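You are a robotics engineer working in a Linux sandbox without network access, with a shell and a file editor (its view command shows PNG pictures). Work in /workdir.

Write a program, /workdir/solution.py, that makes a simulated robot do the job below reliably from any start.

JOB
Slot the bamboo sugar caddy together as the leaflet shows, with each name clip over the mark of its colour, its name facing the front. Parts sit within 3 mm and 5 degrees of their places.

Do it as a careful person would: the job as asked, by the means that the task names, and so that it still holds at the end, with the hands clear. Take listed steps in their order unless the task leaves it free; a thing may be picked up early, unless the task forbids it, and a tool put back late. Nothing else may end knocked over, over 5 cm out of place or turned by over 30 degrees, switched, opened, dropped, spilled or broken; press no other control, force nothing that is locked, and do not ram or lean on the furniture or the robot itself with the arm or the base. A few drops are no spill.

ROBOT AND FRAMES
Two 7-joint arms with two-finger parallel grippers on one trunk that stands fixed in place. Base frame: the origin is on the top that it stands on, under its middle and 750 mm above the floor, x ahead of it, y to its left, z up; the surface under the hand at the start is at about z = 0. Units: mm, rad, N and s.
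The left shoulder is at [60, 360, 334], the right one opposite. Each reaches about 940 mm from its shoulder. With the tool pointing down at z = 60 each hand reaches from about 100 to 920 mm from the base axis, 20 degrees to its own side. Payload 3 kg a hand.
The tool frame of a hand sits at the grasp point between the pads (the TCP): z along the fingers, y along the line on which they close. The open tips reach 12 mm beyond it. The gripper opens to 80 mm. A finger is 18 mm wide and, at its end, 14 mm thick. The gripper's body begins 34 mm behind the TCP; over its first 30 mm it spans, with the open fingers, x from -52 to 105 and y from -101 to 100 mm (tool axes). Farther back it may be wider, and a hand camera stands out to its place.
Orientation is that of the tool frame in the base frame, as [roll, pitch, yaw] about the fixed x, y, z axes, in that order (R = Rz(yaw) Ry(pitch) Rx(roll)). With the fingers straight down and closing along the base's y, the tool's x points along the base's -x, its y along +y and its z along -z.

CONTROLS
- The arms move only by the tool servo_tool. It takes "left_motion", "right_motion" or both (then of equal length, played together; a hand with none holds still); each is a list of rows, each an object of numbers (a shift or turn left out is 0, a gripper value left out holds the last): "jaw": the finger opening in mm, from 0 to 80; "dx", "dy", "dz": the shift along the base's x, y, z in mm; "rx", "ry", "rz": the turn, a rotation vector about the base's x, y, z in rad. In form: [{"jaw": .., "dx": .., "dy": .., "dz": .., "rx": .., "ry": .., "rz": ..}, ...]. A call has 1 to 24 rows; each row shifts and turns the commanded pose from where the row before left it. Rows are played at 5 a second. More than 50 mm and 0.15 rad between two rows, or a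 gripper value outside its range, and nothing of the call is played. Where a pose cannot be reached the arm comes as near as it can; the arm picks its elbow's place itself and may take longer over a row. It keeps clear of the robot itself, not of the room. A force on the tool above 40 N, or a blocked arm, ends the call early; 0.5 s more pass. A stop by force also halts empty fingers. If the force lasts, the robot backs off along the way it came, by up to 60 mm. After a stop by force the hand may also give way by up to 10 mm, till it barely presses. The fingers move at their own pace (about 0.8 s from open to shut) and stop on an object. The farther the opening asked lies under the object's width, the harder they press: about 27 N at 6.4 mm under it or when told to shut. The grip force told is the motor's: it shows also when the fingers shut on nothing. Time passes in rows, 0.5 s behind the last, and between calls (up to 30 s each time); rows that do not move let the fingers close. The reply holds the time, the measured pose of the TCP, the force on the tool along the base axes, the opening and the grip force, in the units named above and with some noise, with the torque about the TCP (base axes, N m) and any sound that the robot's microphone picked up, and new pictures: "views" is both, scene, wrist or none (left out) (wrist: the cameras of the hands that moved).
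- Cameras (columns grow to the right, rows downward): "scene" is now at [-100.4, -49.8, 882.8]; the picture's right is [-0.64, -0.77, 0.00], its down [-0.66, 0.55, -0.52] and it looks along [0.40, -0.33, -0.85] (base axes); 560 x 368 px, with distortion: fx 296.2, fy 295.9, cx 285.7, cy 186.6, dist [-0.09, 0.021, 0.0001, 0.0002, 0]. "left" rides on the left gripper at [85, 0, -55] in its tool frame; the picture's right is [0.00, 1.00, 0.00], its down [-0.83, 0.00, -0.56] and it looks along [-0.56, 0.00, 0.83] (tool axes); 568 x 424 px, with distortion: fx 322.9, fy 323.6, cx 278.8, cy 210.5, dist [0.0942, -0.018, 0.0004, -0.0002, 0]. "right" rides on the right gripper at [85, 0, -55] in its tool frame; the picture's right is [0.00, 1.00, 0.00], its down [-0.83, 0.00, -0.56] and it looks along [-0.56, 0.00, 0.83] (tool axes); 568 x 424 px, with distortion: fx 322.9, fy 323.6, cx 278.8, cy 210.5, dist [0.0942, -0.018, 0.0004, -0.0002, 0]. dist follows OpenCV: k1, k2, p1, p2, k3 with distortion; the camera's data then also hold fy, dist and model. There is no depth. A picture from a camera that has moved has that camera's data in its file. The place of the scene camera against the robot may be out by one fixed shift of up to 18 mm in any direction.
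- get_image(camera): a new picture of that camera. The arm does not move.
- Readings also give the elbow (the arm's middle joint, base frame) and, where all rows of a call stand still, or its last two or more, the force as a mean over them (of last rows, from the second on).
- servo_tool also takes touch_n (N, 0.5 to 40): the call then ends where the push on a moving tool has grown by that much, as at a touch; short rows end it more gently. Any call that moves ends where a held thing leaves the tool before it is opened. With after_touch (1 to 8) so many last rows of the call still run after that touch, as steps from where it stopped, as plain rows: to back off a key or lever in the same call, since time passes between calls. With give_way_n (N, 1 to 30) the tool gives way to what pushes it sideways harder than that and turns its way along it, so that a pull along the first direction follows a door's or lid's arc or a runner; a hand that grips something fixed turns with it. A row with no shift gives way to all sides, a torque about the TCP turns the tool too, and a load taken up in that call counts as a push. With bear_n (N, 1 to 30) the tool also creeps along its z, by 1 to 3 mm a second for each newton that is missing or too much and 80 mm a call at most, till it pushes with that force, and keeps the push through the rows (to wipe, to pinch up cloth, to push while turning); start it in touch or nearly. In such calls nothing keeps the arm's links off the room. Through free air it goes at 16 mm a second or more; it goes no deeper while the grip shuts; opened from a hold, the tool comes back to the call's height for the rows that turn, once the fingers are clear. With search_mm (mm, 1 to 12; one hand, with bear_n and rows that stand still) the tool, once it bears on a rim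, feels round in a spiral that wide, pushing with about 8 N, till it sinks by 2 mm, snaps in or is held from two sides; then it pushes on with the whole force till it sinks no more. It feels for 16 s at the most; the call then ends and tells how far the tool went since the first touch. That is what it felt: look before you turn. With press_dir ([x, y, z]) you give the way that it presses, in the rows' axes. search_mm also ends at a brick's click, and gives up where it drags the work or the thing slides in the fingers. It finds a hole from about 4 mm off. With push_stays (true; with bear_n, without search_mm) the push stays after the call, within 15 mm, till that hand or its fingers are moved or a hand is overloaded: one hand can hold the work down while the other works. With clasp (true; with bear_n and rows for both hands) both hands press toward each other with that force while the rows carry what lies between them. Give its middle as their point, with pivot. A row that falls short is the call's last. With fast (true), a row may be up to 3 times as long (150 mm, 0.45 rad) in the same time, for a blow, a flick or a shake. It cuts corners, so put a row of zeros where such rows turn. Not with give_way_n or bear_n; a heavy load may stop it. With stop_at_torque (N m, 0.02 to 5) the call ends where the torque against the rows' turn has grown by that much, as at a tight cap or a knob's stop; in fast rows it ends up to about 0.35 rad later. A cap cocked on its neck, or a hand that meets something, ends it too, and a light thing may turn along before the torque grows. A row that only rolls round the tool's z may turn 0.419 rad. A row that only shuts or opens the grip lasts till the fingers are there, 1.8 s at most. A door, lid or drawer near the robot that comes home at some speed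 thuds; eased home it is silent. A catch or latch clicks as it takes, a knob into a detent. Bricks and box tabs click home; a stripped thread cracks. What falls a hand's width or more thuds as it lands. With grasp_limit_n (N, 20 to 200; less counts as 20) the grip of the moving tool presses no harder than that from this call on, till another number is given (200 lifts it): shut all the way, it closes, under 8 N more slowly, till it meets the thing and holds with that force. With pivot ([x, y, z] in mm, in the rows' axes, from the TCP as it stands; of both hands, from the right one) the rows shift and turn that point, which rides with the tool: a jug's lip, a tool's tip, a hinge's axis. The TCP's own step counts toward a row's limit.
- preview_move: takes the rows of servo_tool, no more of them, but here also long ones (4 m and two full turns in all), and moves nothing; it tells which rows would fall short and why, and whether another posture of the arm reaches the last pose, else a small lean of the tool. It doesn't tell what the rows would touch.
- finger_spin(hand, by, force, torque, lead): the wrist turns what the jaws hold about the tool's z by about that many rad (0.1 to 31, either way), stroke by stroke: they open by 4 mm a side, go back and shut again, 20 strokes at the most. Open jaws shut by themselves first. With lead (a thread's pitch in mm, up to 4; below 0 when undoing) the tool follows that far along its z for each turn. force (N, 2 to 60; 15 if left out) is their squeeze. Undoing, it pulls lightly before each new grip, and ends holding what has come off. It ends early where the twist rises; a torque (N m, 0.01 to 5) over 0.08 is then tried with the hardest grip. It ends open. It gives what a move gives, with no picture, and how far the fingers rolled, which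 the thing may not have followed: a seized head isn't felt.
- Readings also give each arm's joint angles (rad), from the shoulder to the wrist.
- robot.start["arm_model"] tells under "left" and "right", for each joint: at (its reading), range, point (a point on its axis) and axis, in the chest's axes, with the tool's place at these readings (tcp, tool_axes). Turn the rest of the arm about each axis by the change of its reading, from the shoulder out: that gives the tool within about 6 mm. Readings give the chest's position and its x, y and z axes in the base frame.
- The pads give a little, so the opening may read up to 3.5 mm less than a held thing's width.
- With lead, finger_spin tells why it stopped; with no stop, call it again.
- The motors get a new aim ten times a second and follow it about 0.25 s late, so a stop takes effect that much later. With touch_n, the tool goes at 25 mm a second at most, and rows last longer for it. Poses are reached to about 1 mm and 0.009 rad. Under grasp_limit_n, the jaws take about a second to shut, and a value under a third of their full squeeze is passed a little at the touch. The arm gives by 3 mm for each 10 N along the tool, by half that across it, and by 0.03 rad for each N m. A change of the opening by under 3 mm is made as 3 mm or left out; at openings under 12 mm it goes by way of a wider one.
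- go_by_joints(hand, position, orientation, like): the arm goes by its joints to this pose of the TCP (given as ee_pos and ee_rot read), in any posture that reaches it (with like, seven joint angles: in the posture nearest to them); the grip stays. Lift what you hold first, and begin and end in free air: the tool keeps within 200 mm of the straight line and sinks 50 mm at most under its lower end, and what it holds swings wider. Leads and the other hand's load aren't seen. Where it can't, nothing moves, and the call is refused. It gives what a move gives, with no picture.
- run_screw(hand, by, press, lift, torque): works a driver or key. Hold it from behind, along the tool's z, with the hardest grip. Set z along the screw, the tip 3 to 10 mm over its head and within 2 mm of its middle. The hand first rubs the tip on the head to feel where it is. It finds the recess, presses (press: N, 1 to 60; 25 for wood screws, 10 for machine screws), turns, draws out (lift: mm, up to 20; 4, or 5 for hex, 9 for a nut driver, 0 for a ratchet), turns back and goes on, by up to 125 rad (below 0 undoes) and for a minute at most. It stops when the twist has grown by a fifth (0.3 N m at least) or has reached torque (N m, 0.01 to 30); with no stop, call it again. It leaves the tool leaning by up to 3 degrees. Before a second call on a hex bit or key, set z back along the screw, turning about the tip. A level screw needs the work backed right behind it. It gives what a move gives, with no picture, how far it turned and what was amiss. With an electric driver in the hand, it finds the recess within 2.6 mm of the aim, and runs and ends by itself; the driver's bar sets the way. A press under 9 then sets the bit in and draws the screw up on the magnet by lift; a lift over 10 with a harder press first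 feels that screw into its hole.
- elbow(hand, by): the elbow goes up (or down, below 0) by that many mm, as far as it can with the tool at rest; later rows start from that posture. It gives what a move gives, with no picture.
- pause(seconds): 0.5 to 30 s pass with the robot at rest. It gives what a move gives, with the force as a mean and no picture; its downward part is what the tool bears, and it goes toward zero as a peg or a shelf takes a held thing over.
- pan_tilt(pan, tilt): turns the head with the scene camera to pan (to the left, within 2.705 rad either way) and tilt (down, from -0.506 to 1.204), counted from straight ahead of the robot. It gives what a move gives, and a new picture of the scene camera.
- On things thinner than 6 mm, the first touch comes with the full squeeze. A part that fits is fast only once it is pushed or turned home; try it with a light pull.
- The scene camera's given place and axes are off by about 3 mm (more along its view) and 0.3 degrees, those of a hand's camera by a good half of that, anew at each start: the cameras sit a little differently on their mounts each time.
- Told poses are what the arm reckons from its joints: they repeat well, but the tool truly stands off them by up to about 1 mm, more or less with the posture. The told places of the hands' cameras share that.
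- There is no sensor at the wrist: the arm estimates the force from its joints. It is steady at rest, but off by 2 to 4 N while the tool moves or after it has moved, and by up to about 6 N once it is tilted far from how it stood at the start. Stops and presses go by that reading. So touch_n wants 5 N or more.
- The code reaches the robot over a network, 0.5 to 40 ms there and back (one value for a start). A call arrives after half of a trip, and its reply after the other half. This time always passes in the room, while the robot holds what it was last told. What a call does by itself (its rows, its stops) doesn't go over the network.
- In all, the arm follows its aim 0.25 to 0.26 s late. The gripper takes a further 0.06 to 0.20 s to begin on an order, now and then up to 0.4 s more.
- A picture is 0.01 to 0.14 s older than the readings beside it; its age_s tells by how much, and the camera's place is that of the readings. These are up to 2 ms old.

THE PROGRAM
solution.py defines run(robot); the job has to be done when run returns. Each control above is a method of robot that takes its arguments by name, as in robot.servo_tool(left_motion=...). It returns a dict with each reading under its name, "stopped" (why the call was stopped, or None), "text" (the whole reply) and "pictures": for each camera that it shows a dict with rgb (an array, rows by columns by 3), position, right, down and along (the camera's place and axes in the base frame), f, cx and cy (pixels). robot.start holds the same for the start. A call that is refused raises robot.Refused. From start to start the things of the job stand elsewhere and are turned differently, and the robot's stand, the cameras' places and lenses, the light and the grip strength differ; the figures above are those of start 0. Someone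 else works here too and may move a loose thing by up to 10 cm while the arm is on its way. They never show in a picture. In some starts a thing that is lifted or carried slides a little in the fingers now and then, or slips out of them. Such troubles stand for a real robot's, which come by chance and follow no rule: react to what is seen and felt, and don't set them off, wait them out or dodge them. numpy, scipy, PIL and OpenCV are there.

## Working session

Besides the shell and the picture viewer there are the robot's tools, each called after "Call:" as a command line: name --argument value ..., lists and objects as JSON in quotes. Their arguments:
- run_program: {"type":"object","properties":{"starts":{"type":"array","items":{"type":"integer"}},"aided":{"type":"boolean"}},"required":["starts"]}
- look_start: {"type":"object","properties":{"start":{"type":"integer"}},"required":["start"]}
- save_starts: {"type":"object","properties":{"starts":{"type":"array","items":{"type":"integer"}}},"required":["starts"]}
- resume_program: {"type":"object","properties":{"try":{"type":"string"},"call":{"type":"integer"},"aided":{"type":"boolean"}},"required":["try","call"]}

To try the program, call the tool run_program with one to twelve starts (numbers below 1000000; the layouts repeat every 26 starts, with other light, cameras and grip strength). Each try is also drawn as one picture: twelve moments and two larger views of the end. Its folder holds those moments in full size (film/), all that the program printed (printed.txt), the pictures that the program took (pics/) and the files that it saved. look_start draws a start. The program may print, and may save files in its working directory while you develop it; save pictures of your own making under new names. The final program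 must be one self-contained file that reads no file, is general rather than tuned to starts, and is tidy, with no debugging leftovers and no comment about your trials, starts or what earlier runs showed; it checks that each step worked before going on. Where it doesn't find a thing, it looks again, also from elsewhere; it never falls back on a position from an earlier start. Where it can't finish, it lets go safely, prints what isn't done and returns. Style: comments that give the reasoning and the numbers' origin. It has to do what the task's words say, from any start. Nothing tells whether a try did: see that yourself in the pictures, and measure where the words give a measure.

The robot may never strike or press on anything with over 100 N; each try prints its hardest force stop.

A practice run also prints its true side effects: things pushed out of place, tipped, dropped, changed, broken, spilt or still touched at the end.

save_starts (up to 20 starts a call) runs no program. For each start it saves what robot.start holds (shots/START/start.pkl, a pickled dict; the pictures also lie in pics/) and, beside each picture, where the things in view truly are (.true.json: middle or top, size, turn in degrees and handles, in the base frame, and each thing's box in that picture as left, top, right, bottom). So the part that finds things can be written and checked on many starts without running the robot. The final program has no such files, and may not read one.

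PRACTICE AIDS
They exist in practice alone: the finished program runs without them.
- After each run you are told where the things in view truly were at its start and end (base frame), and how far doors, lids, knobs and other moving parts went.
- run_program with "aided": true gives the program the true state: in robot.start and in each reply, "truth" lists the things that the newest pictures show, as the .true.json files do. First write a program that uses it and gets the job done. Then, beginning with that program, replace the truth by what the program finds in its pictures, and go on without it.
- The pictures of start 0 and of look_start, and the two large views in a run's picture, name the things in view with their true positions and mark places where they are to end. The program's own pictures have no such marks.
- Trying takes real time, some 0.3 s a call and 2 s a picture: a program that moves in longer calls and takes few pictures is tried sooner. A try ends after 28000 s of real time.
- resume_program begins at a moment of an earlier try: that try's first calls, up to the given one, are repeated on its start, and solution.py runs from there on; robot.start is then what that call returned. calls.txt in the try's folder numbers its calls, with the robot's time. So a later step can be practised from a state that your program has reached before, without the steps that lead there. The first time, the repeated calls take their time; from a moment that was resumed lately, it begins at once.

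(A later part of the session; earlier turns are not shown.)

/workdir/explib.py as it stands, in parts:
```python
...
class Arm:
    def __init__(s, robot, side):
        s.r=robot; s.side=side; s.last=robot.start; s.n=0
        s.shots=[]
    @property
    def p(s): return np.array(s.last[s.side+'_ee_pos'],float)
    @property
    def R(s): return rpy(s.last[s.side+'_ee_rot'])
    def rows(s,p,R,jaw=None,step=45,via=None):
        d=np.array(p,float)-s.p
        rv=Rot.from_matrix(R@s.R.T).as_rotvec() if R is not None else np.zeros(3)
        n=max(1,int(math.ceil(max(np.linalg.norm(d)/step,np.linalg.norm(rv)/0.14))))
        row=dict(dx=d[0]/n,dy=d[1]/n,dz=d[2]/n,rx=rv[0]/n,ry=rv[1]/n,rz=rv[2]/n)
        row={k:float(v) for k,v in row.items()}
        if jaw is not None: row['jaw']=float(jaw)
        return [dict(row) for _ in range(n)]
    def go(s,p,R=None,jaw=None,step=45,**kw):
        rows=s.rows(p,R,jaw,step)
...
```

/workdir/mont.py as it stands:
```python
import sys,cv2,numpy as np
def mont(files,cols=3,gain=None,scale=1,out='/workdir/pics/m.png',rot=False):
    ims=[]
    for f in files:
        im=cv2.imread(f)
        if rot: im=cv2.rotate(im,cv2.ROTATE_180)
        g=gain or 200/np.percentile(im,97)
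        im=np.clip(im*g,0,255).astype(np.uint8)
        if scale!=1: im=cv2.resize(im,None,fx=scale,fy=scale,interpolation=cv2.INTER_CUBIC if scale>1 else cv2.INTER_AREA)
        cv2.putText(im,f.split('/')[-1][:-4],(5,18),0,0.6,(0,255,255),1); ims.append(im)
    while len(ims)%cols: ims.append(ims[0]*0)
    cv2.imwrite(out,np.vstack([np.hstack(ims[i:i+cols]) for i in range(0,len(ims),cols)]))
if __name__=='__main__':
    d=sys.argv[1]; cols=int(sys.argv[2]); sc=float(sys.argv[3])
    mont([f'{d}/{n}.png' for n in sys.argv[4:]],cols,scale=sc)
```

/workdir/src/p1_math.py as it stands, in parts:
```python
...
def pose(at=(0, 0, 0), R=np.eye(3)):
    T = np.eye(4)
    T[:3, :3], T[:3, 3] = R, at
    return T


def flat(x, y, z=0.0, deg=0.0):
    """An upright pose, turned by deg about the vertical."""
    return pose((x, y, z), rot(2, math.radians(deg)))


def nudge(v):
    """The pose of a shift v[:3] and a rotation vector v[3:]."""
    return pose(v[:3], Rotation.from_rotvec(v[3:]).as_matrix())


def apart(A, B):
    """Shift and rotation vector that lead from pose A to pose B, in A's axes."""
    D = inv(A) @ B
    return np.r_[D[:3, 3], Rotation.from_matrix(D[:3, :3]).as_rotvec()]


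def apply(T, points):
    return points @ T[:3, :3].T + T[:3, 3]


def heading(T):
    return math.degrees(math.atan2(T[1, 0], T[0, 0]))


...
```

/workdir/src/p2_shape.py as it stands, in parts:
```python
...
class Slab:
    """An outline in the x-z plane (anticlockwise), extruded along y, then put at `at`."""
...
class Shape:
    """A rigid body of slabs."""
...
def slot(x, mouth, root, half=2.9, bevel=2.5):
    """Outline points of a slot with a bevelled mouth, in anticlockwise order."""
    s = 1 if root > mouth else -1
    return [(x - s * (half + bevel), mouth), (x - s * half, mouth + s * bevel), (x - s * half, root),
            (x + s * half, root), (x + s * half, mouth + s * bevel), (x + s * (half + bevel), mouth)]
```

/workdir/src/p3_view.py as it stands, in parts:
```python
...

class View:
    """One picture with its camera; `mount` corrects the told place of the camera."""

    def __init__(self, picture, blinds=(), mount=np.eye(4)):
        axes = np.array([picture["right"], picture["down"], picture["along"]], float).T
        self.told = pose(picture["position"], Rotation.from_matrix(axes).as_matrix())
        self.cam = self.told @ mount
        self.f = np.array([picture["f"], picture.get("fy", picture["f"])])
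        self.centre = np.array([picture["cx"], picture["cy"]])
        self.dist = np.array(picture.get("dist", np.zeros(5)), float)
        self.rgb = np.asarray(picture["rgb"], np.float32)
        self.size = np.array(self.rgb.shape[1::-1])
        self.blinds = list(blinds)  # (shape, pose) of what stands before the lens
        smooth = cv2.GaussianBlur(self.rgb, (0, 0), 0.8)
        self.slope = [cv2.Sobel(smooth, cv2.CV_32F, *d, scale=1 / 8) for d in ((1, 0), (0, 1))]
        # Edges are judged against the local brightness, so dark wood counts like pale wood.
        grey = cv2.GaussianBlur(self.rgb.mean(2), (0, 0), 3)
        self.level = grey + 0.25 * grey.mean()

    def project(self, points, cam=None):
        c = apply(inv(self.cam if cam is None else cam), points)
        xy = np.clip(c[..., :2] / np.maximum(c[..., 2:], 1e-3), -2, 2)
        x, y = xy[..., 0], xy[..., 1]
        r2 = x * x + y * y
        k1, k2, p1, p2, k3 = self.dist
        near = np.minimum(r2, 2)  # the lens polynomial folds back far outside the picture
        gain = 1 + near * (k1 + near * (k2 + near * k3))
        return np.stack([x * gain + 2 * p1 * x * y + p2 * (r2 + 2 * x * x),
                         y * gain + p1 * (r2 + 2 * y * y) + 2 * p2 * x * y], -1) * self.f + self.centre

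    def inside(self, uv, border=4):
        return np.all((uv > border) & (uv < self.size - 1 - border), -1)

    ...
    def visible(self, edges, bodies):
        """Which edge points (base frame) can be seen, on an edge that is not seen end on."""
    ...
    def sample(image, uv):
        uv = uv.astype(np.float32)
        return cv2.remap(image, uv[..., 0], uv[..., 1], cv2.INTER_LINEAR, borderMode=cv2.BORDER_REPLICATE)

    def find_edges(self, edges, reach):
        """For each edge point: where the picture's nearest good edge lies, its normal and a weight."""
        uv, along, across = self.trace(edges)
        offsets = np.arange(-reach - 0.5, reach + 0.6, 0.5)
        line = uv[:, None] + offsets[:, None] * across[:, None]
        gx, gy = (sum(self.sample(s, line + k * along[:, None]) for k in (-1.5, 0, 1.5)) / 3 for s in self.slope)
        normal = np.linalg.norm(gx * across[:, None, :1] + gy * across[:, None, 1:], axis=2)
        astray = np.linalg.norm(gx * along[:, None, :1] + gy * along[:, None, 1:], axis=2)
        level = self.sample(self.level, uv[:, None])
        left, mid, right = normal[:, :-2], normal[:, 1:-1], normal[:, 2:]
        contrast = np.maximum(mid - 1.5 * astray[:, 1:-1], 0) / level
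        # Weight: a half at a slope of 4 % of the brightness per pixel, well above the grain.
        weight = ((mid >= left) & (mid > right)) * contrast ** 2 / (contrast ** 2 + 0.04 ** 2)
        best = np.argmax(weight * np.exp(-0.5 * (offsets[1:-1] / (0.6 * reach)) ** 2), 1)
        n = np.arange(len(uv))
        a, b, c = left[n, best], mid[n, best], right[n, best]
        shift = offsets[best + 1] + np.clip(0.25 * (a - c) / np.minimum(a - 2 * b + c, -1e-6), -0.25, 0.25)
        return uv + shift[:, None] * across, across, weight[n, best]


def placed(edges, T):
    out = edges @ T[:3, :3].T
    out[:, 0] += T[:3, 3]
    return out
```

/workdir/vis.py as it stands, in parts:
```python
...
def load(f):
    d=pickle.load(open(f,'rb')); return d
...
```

View /workdir/pics/m.png

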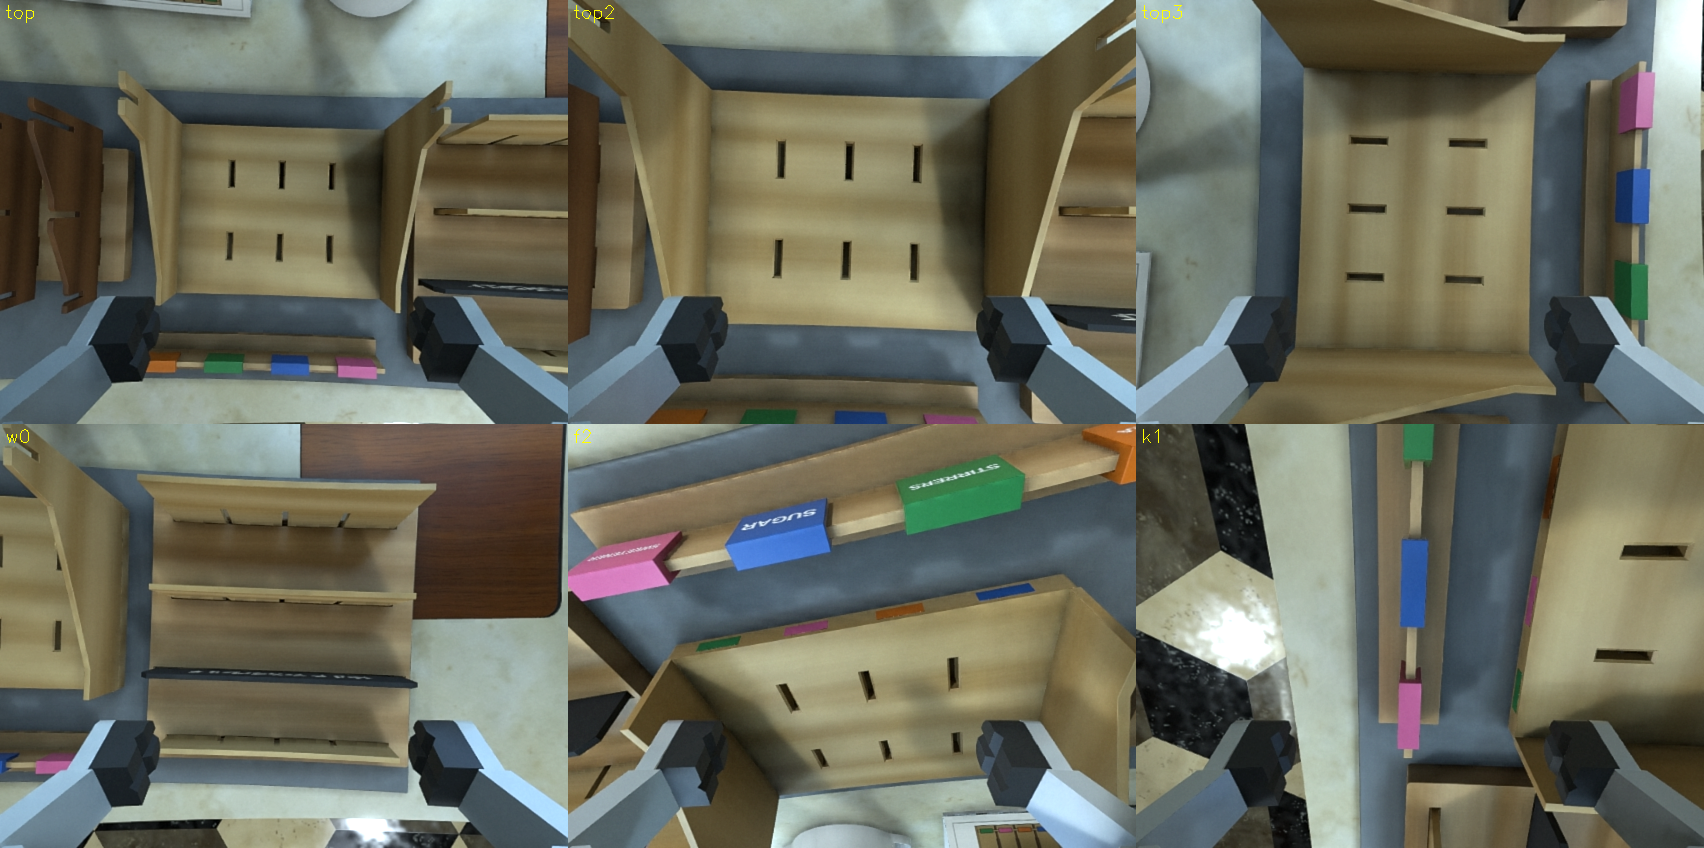

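```bash
cd /workdir; python3 - <<'E'
from mont import mont
mont([f'runs/007_start12/{n}.png' for n in 'fin_pre fin_held fin_own clip_pre clip_held clip_own'.split()]+[f'runs/008_start12/{n}.png' for n in 'high_pre mid_own sign_own'.split()],3,scale=0.9)
E
cat runs/007_start12/solution.py | sed -n 1,25p; grep -n "goj\|   ->" runs/008_start12/printed.txt | head -20; tail -5 runs/008_start12/printed.txt | cut -c1-1200
```

```text
import sys; sys.path.insert(0,'/workdir')
from explib import *
def run(robot):
    a=Arm(robot,'right')
    l=Arm(robot,'left'); l.go([500,200,350],down(0)); a.last=l.last
    T=np.array([450,-300,330.])
    goj(a,T,down(0))
    gol(a,*look(T+[0,0,-35],215,-90,0))
    K=Rz(math.radians(-2)); O=np.array([362.9,-468.9,0])
    def w(x,y,z): return O+K@np.array([x,y,z])
    parts=[('fin',w(10,-270,96),-2),('high',w(-86,290,109),88),('mid',w(-6,290,84),88),('low',w(144,290,59),88),('sign',w(74,290,63),88),('clip',w(165,15,48),88)]
    for n,P,h in parts:
        print('=====',n)
        goj(a,P*[1,1,0]+[0,0,250],down(h)); 
        a.go(P+[0,0,40],down(h),jaw=30); settle(a); a.shot(n+'_pre')
        a.go(P,down(h),step=10); a.go(P,down(h)); a.shot(n+'_at'); jaw(a,0); a.shot(n+'_held'); print(a.last['text'])
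        for dz in (5,10,15,20,30): a.go(P+[0,0,dz],down(h),step=5)
        a.go(P*[1,1,0]+[0,0,290],down(h)); settle(a); a.shot(n+'_up')
        TT=T+([0,70,-25] if n=='clip' else 0)
        a.go(TT,down(0)); settle(a); a.shot(n+'_L','left'); a.shot(n+'_own')
        a.go(TT,down(45)); settle(a); a.shot(n+'_L45','left')
        if n=='clip':
            a.go(TT+[0,-30,0],down(90)); settle(a); a.shot(n+'_L90','left')
        a.go(P*[1,1,0]+[0,0,290],down(h)); a.go(P+[0,0,35],down(h)); a.go(P+[0,0,35],down(h))
        a.go(P+[0,0,-2],down(h),step=4,touch_n=8); print(a.last['text'])
2:goj [ 500. -300.  330.] q [-0.02 -0.31  0.14  2.41  0.05  1.04  0.1 ] rear -243.0 minz 318.0 minx 212.0
3:   -> [ 499.9 -300.   329.8] [-0.017, -0.309, 0.143, 2.407, 0.054, 1.044, 0.096] 4.1 None
6:   -> [600.2, 41.4, 384.2] [0.475, 0.089, -0.138, 2.002, 1.152, 1.031, -1.866] 7.7 None
8:goj [ 288. -147.  230.] q [ 0.72 -0.42  0.15  2.75 -0.18  1.08 -0.59] rear -119.0 minz 219.0 minx 184.0
9:   -> [ 287.7 -147.3  229.7] [0.717, -0.421, 0.148, 2.752, -0.18, 1.086, -0.59] 9.6 None
21:goj [ 500. -300.  330.] q [ 0.23 -0.13 -0.02  2.19 -0.19  1.38 -0.51] rear -138.0 minz 258.0 minx 184.0
22:   -> [ 500.5 -301.   329.8] [0.241, -0.129, -0.026, 2.189, -0.194, 1.386, -0.506] 24.8 None
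24:goj [ 629. -100.  380.] q [0.35 0.46 0.05 1.26 0.11 1.74 0.4 ] rear 9.0 minz 318.0 minx 367.0
25:   -> [628.9 -99.5 379.6] [0.351, 0.464, 0.047, 1.262, 0.108, 1.74, 0.394] 27.0 None
27:goj [ 500. -300.  330.] q [ 0.23 -0.13 -0.02  2.19 -0.19  1.38 -0.51] rear 8.0 minz 319.0 minx 367.0
28:   -> [ 500.3 -300.3  330. ] [0.22, -0.131, -0.005, 2.19, -0.188, 1.382, -0.501] 30.6 None
30:goj [ 288. -147.  270.] q [ 0.85 -0.49  0.02  2.7  -0.22  1.22 -0.57] rear -121.0 minz 259.0 minx 184.0
31:   -> [ 287.7 -147.1  269.7] [0.833, -0.494, 0.038, 2.702, -0.211, 1.215, -0.572] 32.3 None
38:goj [ 368. -150.  230.] q [ 0.63 -0.38 -0.03  2.76 -0.02  0.76 -0.93] rear -112.0 minz 214.0 minx 183.0
39:   -> [ 368.4 -150.2  229.5] [0.623, -0.377, -0.026, 2.758, -0.017, 0.759, -0.925] 40.5 None
51:goj [ 500. -300.  330.] q [ 0.15 -0.31 -0.02  2.41 -0.01  1.04 -0.65] rear -114.0 minz 258.0 minx 263.0
52:   -> [ 500.3 -300.3  329.5] [0.161, -0.307, -0.024, 2.409, -0.009, 1.038, -0.644] 56.1 None
54:goj [ 629. -100.  380.] q [ 0.38  0.21  0.05  1.67 -0.01  1.26  0.44] rear -41.0 minz 318.0 minx 355.0
55:   -> [629.5 -99.7 379.8] [0.389, 0.215, 0.044, 1.665, -0.012, 1.265, 0.436] 58.5 None
57:goj [ 500. -300.  330.] q [ 0.15 -0.31 -0.02  2.41 -0.01  1.04 -0.65] rear -41.0 minz 318.0 minx 354.0
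right_elbow: [74.0, -357.0, 660.0]
right joints allow a turn about the tool's z of: [3.316, -2.618]
chest position: [0.1, 0.1, 333.9]
chest axes: [[1.0, -0.0001, 0.0], [0.0001, 1.0, 0.0], [0.0, 0.0, 1.0]]
head pan, tilt: [-0.621, 0.92]
```

View /workdir/pics/m.png

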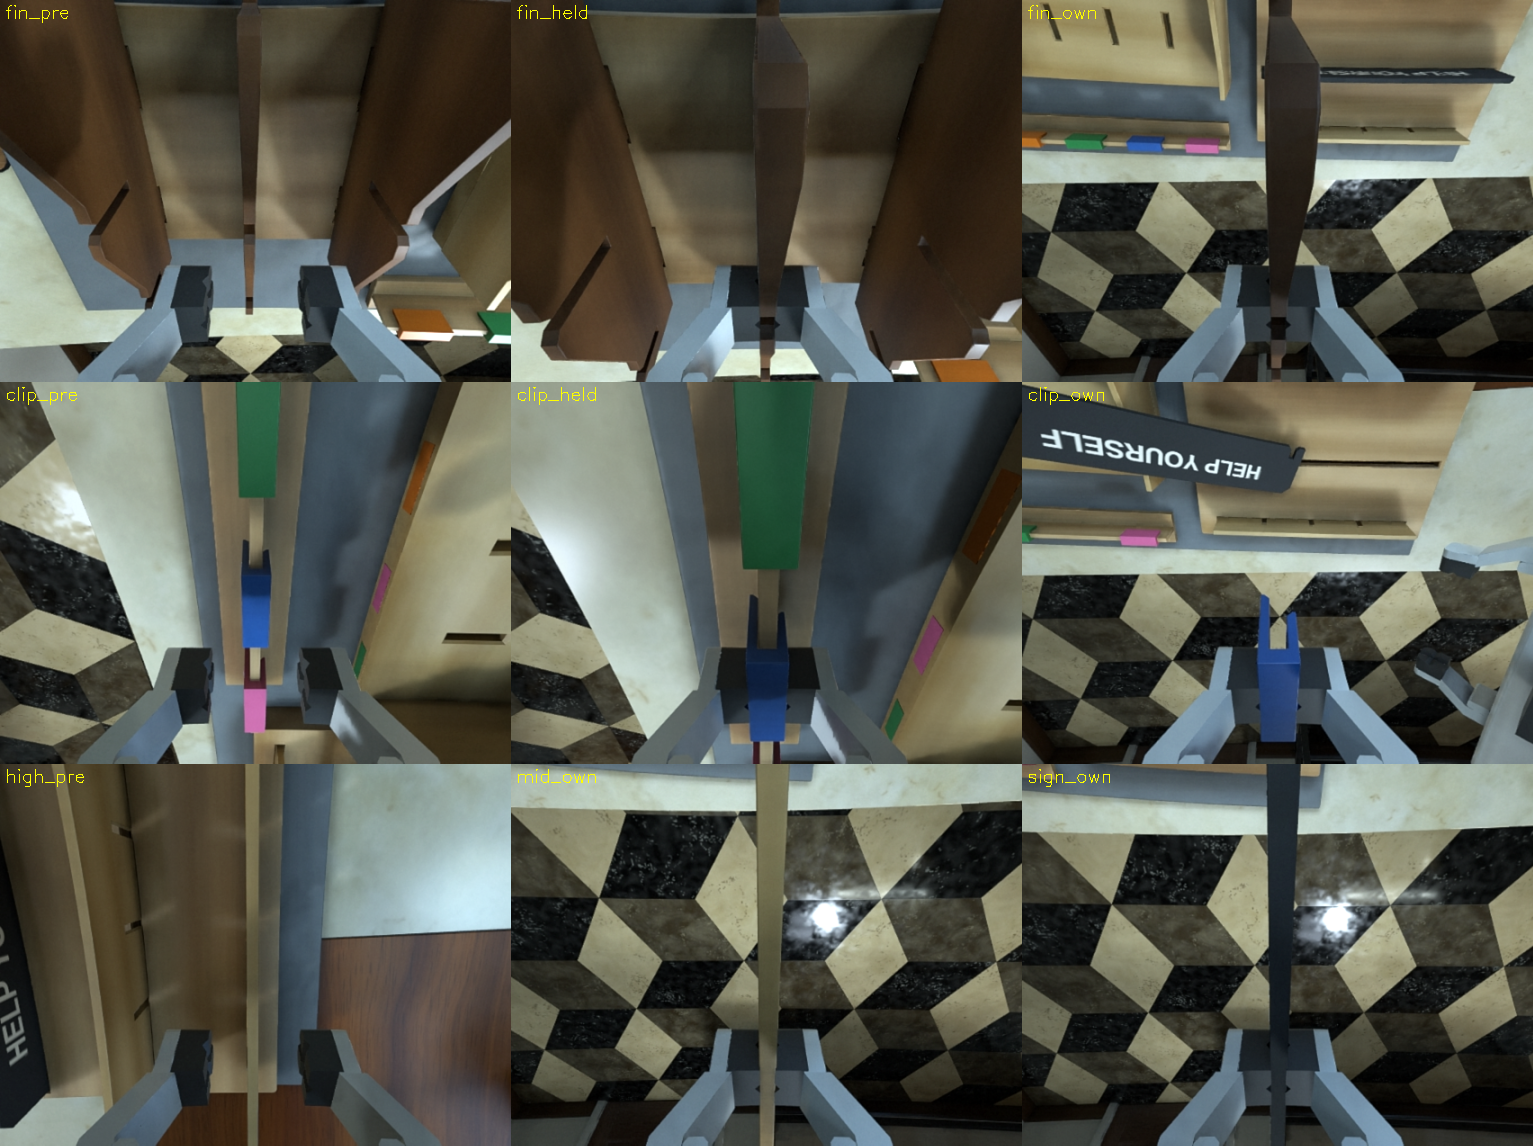

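```bash
cd /workdir; cat > src/p4_kit.py <<'E'


# ---------------------------------------------------------------- the kit
# The sizes were measured with the hand camera. A part's x runs along it, y through it and
# z up. The caddy's x points to its front, and its origin lies under its middle.

PLATE = 5.0                  # thickness of fins, walls and sign
FLOOR = 16.0                 # height of the caddy's floor
BOARD = 8.0                  # height of the grey board that everything stands on
FIN_PLACES = (0, -58, 58)    # y of the floor slots
BAYS = (-87, -29, 29, 87)    # y of the four compartments and of their colour marks
FRONT = 97.0                 # x of the face that bears the marks


def block(length, width, height, holes=()):
    lying = pose((0, 0, height / 2), rot(0, -math.pi / 2))
    return Slab(box(-length / 2, length / 2, -width / 2, width / 2), height, lying, holes)


def base_shape():
    holes = [box(x - 15.75, x + 15.75, y - 3.1, y + 3.1) for x in (-42, 42) for y in FIN_PLACES]
    side = [(-97, FLOOR), (97, FLOOR), (97, 66), (69, 66), (-55.5, 116), (-67, 151),
            *slot(-82, 151, 129), (-97, 151)]
    return Shape(block(194, 242, FLOOR, holes), *[Slab(side, PLATE, flat(0, y)) for y in (-118.5, 118.5)])


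def fin_shape():
    tab = [(-15, 0), (-15, -9), (-13, -11), (13, -11), (15, -9), (15, 0)]
    return Shape(Slab([(-95, 0), *[(x + u, z) for x in (-42, 42) for u, z in tab], (95, 0), (95, 50),
                       *slot(82, 50, 25), (68.5, 50), (14, 75), *slot(0, 75, 37.5), (-14, 75),
                       (-69, 100), *slot(-82, 100, 50), (-95, 100)], PLATE))


def wall_shape(height):
    slots = [p for x in sorted(FIN_PLACES) for p in slot(x, 0, height / 2)]
    return Shape(Slab([(-112, 0), *slots, (112, 0), (115, 3), (115, height), (-115, height), (-115, 3)], PLATE))


def sign_shape():
    return Shape(Slab([(-131, 0), *slot(-118.5, 0, 12), *slot(118.5, 0, 12), (131, 0), (131, 46),
                       (123, 54), (-123, 54), (-131, 46)], PLATE))


def clip_shape():
    """A U that rests on an edge at z = 0. The long leg, at -y, bears the name."""
    profile = [(-5.75, -15), (-2.8, -13), (-2.8, 0), (2.8, 0), (2.8, -22), (5.75, -24), (5.75, 5), (-5.75, 5)]
    return Shape(Slab(profile, 40, flat(0, 0, 0, -90)), step=2.5)


class Thing:
    """A body at the pose `at` on another one, or in the robot's base frame."""

    def __init__(self, name, shape=None, on=None, at=np.eye(4)):
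        self.name, self.shape, self.on, self.at = name, shape, on, at

    @property
    def T(self):
        return self.at if self.on is None else self.on.T @ self.at

    def rides_on(self, other):
        return self is other or (self.on is not None and self.on.rides_on(other))

    def hand_over(self, on):
        self.at, self.on = inv(on.T) @ self.T, on
E
cat > src/p5_fit.py <<'E'


# ---------------------------------------------------------------- finding things
# How far a fit may move a thing (one sigma; mm along and rad about the thing's own axes).

ANYWHERE = (30, 30, 1.5, 1e-4, 1e-4, 0.3)      # it stands upright on the board
MOUNT = (1.5, 1.5, 1.5, 0.004, 0.004, 0.004)   # a hand camera's told place is off by about this


class Scene:
    """The things whose places are known, and how to match them with pictures."""

    def __init__(self):
        self.things = []

    def bodies(self):
        return [(t.shape, t.T) for t in self.things]

    def riders(self, *carriers):
        return [t for t in self.things if any(t.rides_on(c) for c in carriers)]

    def match(self, view, things, reach):
        """Visible edge points of the things: place, owner, normal and miss in pixels, weight."""
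        edges = np.concatenate([placed(t.shape.edges, t.T) for t in things])
        owner = np.repeat(np.arange(len(things)), [len(t.shape.edges) for t in things])
        seen = view.visible(edges, self.bodies())
        if not seen.any():
            return np.zeros((0, 3)), owner[seen], np.zeros((0, 2)), np.zeros(0), np.zeros(0)
        return edges[seen, 0], owner[seen], *view.find_edges(edges[seen], reach)

    def fit(self, views, free, reaches=(6, 4, 3, 2, 2)):
        """Moves the free things ({thing: sigmas}) till their edges lie on those in the pictures."""
        things = self.things if any(v.mount in free for v in views) else self.riders(*free)
        before = [t.at for t in free]
        stiffness = np.concatenate(list(free.values())) ** -2.0
        for reach in reaches:
            slopes, misses, weights = [], [], []
            for view in views:
                points, owner, across, miss, weight = self.match(view, things, reach)
                moved = view.project(points[:, None] + 0.1 * np.eye(3)) - view.project(points)[:, None]
                per_mm = np.einsum("nij,nj->ni", moved, across) / 0.1
                columns = []
                for t in free:
                    if t is view.mount:
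                        frame, share = view.cam, -np.ones(len(owner))
                    else:
                        frame, share = t.T, np.array([o.rides_on(t) for o in things])[owner]
                    local = per_mm @ frame[:3, :3]
                    columns.append(share[:, None] * np.c_[local, np.cross(apply(inv(frame), points), local)])
                slopes.append(np.hstack(columns))
                misses.append(miss)
                weights.append(weight)
            J, miss, weight = map(np.concatenate, (slopes, misses, weights))
            drift = np.concatenate([apart(at, t.at) for at, t in zip(before, free)])
            step = np.zeros(len(drift))
            for _ in range(5):
                # Neighbouring points share their errors, so each counts for a half at most.
                w = 0.5 * weight / (1 + (3 * (miss - J @ step) / reach) ** 2)
                step = np.linalg.solve(J.T @ (J * w[:, None]) + np.diag(stiffness),
                                       J.T @ (w * miss) - stiffness * drift)
            for t, v in zip(free, step.reshape(-1, 6)):
                t.at = t.at @ nudge(v)

    def support(self, views, things):
        """How many of the things' visible edge points lie on an edge, and how many there are."""
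        hits = count = 0
        for view in views:
            *_, miss, weight = self.match(view, things, 2)
            hits += weight @ np.exp(-0.5 * (miss / 0.8) ** 2)
            count += len(miss)
        return hits, count

    def guesses(self, views, thing, middle, spread, number=10):
        """Upright poses, within `spread` (x, y) of `middle`, where the thing's top edges find echoes."""
        edges = np.concatenate([placed(t.shape.edges, inv(thing.T) @ t.T) for t in self.riders(thing)])
        edges = edges[(edges[:, 2:, 2].max(1) > 0.99)][::4]
        levels, level_of = np.unique(np.round(edges[:, 0, 2]), return_inverse=True)
        rim = int(norm(edges[:, 0, :2], axis=1).max() / CELL) + 1
        nx, ny = (2 * np.array(spread) / CELL).astype(int)
        xs, ys = (m - s + CELL * np.arange(-rim, n + rim) for m, s, n in zip(middle, spread, (nx, ny)))
        echoes = [np.max([v.echoes(xs, ys, BOARD + z) for v in views], 0) for z in levels]
        found = []
        # Turned by half a step of 3 degrees, a point 130 mm out is still within its cell's blur.
        for deg in range(-180, 180, 3):
            turned = placed(edges, flat(0, 0, 0, deg))
            cells = np.round(turned[:, 0, :2] / CELL).astype(int) + rim
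            ways = np.round(np.arctan2(turned[:, 1, 1], turned[:, 1, 0]) / math.pi * WAYS).astype(int) % WAYS
            score = np.zeros((nx, ny), np.uint16)
            for (i, j), way, level in zip(cells, ways, level_of):
                score += echoes[level][way, i:i + nx, j:j + ny]
            for _ in range(3):
                i, j = np.unravel_index(score.argmax(), score.shape)
                found.append((int(score[i, j]), flat(xs[i + rim], ys[j + rim], BOARD, deg)))
                score[max(i - 4, 0):i + 5, max(j - 4, 0):j + 5] = 0
        best = []
        for _, T in sorted(found, key=lambda f: -f[0]):
            if len(best) < number and all(norm(apart(T, B) / (12, 12, 1, 1, 1, 0.2)) > 1 for B in best):
                best.append(T)
        return best

    def search(self, views, thing, middle, spread):
        """Puts the thing, with all that rides on it, where it explains the pictures best."""
        results = []
        for T in self.guesses(views, thing, middle, spread):
            thing.at = T
            self.fit(views, {thing: ANYWHERE}, (5, 4, 3, 2))
            hits, count = self.support(views, self.riders(thing))
            # A fifth of the points find some edge by chance; only hits beyond that count.
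            results.append((hits - 0.2 * count, thing.at))
        thing.at = max(results, key=lambda r: r[0])[1]
        return results
E
python3 - <<'E'
import re
s=open('/workdir/src/p3_view.py').read()
s=s.replace('''class View:
    """One picture with its camera; `mount` corrects the told place of the camera."""

    def __init__(self, picture, blinds=(), mount=np.eye(4)):
''','''CELL = 3.0   # mm per cell of the search grid
WAYS = 12    # edge directions told apart in the search


class View:
    """One picture with its camera; `mount.at` corrects the told place of the camera."""

    def __init__(self, picture, mount, blinds=()):
''')
s=s.replace("        self.cam = self.told @ mount\n","        self.mount = mount\n")
s=s.replace('''    def project(self, points, cam=None):
        c = apply(inv(self.cam if cam is None else cam), points)''','''    @property
    def cam(self):
        return self.told @ self.mount.at

    def project(self, points):
        c = apply(inv(self.cam), points)''')
s=s.replace('''        """For each edge point: where the picture's nearest good edge lies, its normal and a weight."""''','''        """For each edge point: its normal, how far along that a good edge lies, and a weight."""''')
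s=s.replace('''        return uv + shift[:, None] * across, across, weight[n, best]
''','''        return across, shift, weight[n, best]

    def echoes(self, xs, ys, z):
        """For each direction, a map (0 to 100) of the picture's edges as if they lay at height z."""
        uv = self.project(np.stack(np.broadcast_arrays(xs[:, None], ys, z), -1))
        plan = self.sample(self.smooth, uv) / self.sample(self.level, uv)[..., None]
        gx, gy = np.gradient(plan, axis=(0, 1))
        maps = []
        for angle in np.arange(WAYS) * math.pi / WAYS:
            c, s = math.cos(angle), math.sin(angle)
            contrast = np.maximum(norm(gy * c - gx * s, axis=2) - 2 * norm(gx * c + gy * s, axis=2), 0)
            echo = 100 * self.inside(uv) * contrast ** 2 / (contrast ** 2 + 0.06 ** 2)
            maps.append(cv2.dilate(echo.astype(np.uint8), np.ones((2, 2), np.uint8)))
        return np.array(maps)
''')
s=s.replace('''        smooth = cv2.GaussianBlur(self.rgb, (0, 0), 0.8)
        self.slope = [cv2.Sobel(smooth,''','''        self.smooth = cv2.GaussianBlur(self.rgb, (0, 0), 0.8)
        self.slope = [cv2.Sobel(self.smooth,''')
open('/workdir/src/p3_view.py','w').write(s)
E
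cat > t_search.py <<'E'
import pickle,sys,time
for f in ('p0_head','p1_math','p2_shape','p3_view','p4_kit','p5_fit'): exec(open(f'src/{f}.py').read())
np.set_printoptions(precision=2,suppress=True,linewidth=160)
side=[(0,-7),(0,13.5),(16,13.5),(16,-5),(28,-24),(28,-36),(10,-36),(10,-22),(5,-7)][::-1]
FING=Shape(Slab(side,23,pose(R=rot(2,math.pi/2))))
def blinds(d,w):
    T=pose(d['p'],d['R']); return [(FING,T@flat(0,w/2-0.7)),(FING,T@flat(0,0,0,180)@flat(0,w/2-0.7))]
mount=Thing('m')
def V(n,r='005',w=80):
    d=pickle.load(open(f'runs/{r}_start12/{n}.pkl','rb')); return View(d['pic'],mount,blinds(d,w))
base=Thing('base',base_shape())
fh=Thing('fh',Shape(block(150,190,18))); fins=[Thing('fin',fin_shape(),fh,flat(0,y,18)) for y in(-65,0,65)]
wh=Thing('wh',Shape(block(270,274,18))); walls=[Thing('w',s,wh,flat(x,0,5,90)) for s,x in((wall_shape(100),-115),(wall_shape(75),-35),(sign_shape(),45),(wall_shape(50),115))]
rail=Thing('rail',Shape(block(270,40,7),Slab(box(-135,135,7,40),5))); clips=[Thing('c',clip_shape(),rail,flat(x,0,40)) for x in(-105,-35,35,105)]
sc=Scene()
views=[V(n) for n in sys.argv[1:]]
for g in ([base],[wh]+walls,[fh]+fins,[rail]+clips):
    sc.things+=g; t0=time.time()
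    res=sc.search(views,g[0],(380,-470),(220,480))
    print(g[0].name,time.time()-t0,sc.support(views,g))
    for s,T in sorted(res,key=lambda r:-r[0])[:4]: print('   ',round(s),T[:3,3],round(heading(T),1))
sc.fit(views,{base:ANYWHERE,wh:ANYWHERE,fh:ANYWHERE,rail:ANYWHERE,mount:MOUNT})
for t in (base,wh,fh,rail): print(t.name,t.T[:3,3],heading(t.T),sc.support(views,sc.riders(t)))
print(apart(np.eye(4),mount.at)*[1,1,1,1000,1000,1000])
E
python3 - <<'E'
import pickle
for n in 'top top2 w0 w1 s1 w2 k0 f1 f1b f2 n1 n2 s2 n3 f3 top3'.split():
    d=pickle.load(open(f'/workdir/runs/005_start12/{n}.pkl','rb')); print(n,d['pic']['position'],d['pic']['along'].round(2))
E
python3 t_search.py top w0 n1
```

```text
top [ 363.6 -469.1  398.6] [-0. -0. -1.]
top2 [ 363.5 -469.2  299.5] [-0. -0. -1.]
w0 [ 401.4 -178.3  369.1] [ 0.01 -0.01 -1.  ]
w1 [ 232.6 -210.   284.6] [ 0.56  0.1  -0.82]
s1 [ 363.6 -681.6  321.3] [-0.    0.64 -0.77]
w2 [ 402.4 -351.9  284.8] [-0.    0.57 -0.82]
k0 [ 527.8 -588.7  302. ] [ 0.    0.34 -0.94]
f1 [ 606.8 -575.7  251.1] [-0.61  0.35 -0.71]
f1b [ 582.6 -511.7  324.4] [-0.48  0.13 -0.87]
f2 [ 577.1 -502.5  171.9] [-0.62  0.16 -0.77]
n1 [ 364.2 -951.7  271.2] [-0.    0.71 -0.71]
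n2 [ 365.  -739.1  338.7] [ 0. -0. -1.]
s2 [ 363.9 -256.9  321.8] [-0.   -0.64 -0.77]
n3 [ 364.7 -559.8  273.7] [ 0.   -0.64 -0.77]
f3 [ 607.6 -363.4  250.9] [-0.61 -0.35 -0.71]
top3 [ 364.1 -469.6  298.6] [ 0.  0. -1.]
base 2.1210246086120605 (np.float64(745.156914642661), 1643)
    417 [ 361.61 -468.49    5.85] -1.7
    171 [ 361.94 -468.69    7.32] 178.2
    -54 [ 391.66 -219.35    9.56] 87.1
    -55 [ 414.59 -219.19    8.93] -91.7
wh 3.4699296951293945 (np.float64(534.5401262061205), 1527)
    229 [ 397.91 -179.87    7.46] -3.1
    133 [ 397.4  -203.76    7.11] -3.3
    127 [ 396.7  -216.88    7.66] -3.5
    33 [ 409.13 -178.83    6.56] 179.2
fh 2.711221218109131 (np.float64(280.4253193108063), 1113)
    58 [ 435.11 -254.8     5.85] 88.5
    31 [ 364.72 -240.08    6.11] 87.6
    31 [ 433.15 -242.69    8.03] -89.5
    -15 [ 434.92 -264.33    7.59] -88.0
rail 3.268711805343628 (np.float64(537.6352854668775), 1291)
    279 [ 527.92 -494.15    2.81] -91.9
    271 [ 527.73 -494.08    3.49] 88.2
    133 [ 527.69 -488.84    3.41] -91.2
    129 [ 527.45 -498.54    5.09] 87.2
base [ 363.29 -471.22    4.21] -1.589256773605888 (np.float64(919.0705533501944), 1607)
wh [ 401.57 -181.4     5.03] -1.769875933545957 (np.float64(758.7780018070358), 1068)
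fh [ 434.75 -258.39    9.03] 88.17156047247637 (np.float64(320.5513264814914), 1417)
rail [ 528.04 -496.05    4.93] -91.61930692302677 (np.float64(684.1896918799431), 1263)
[-1.91 -0.53  1.91 -4.95 -2.05 -2.72]
```

```bash
cd /workdir; cat >> t_search.py <<'E'
def draw(v,sc,s=1.5):
    im=cv2.resize(np.clip(v.rgb*220/np.percentile(v.rgb,98),0,255).astype(np.uint8),None,fx=s,fy=s,interpolation=cv2.INTER_CUBIC)
    P,o,a,miss,w=sc.match(v,sc.things,2)
    for u,m,ww in zip(v.project(P),miss,w): cv2.circle(im,tuple(np.round(((u+.5)*s-.5)*8).astype(int)),6,(0,255,0) if ww*np.exp(-.5*(m/.8)**2)>.4 else (255,0,0),-1,cv2.LINE_AA,3)
    return im
cv2.imwrite('pics/m.png',np.hstack([draw(v,sc,1.1) for v in views[:3]])[...,::-1])
E
python3 t_search.py top w0 n2
```

```text
base 2.7750236988067627 (np.float64(633.2994436742445), 1310)
    371 [ 361.89 -468.57    6.41] -1.7
    159 [ 361.97 -469.      6.1 ] 178.2
    39 [ 360.21 -526.03    7.42] -1.9
    36 [ 360.32 -526.63    8.97] 178.4
wh 3.856459856033325 (np.float64(610.7399524926045), 1201)
    371 [ 400.39 -186.86    6.85] -1.8
    301 [ 399.75 -207.66    6.89] -1.8
    172 [ 397.87 -179.93    6.86] -3.2
    45 [ 397.38 -165.69    6.45] -4.5
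fh 3.2730512619018555 (np.float64(516.941728303011), 1060)
    305 [ 363.06 -741.72    3.73] -1.9
    144 [ 363.44 -742.46    5.78] 178.3
    41 [ 429.18 -249.75    6.33] -92.3
    29 [ 435.8  -240.37    5.62] -86.6
rail 2.337146282196045 (np.float64(356.517747132138), 645)
    228 [ 526.39 -493.98    7.07] 88.3
    226 [ 526.37 -494.02    7.11] -91.7
    51 [ 527.37 -523.98    8.57] 89.7
    16 [ 528.99 -464.37    9.74] -93.2
base [ 363.12 -470.63    6.01] -1.6132012096459216 (np.float64(787.7462113608524), 1317)
wh [ 401.49 -186.26    6.27] -1.7408304489295943 (np.float64(617.1159223285615), 1179)
fh [ 365.42 -741.38    6.38] -1.659749048559797 (np.float64(775.5685793412677), 1063)
rail [ 527.91 -495.39    5.88] 88.44844170828225 (np.float64(382.0165306534564), 645)
[-1.97  1.16  0.52  0.09 -0.01 -3.08]
```

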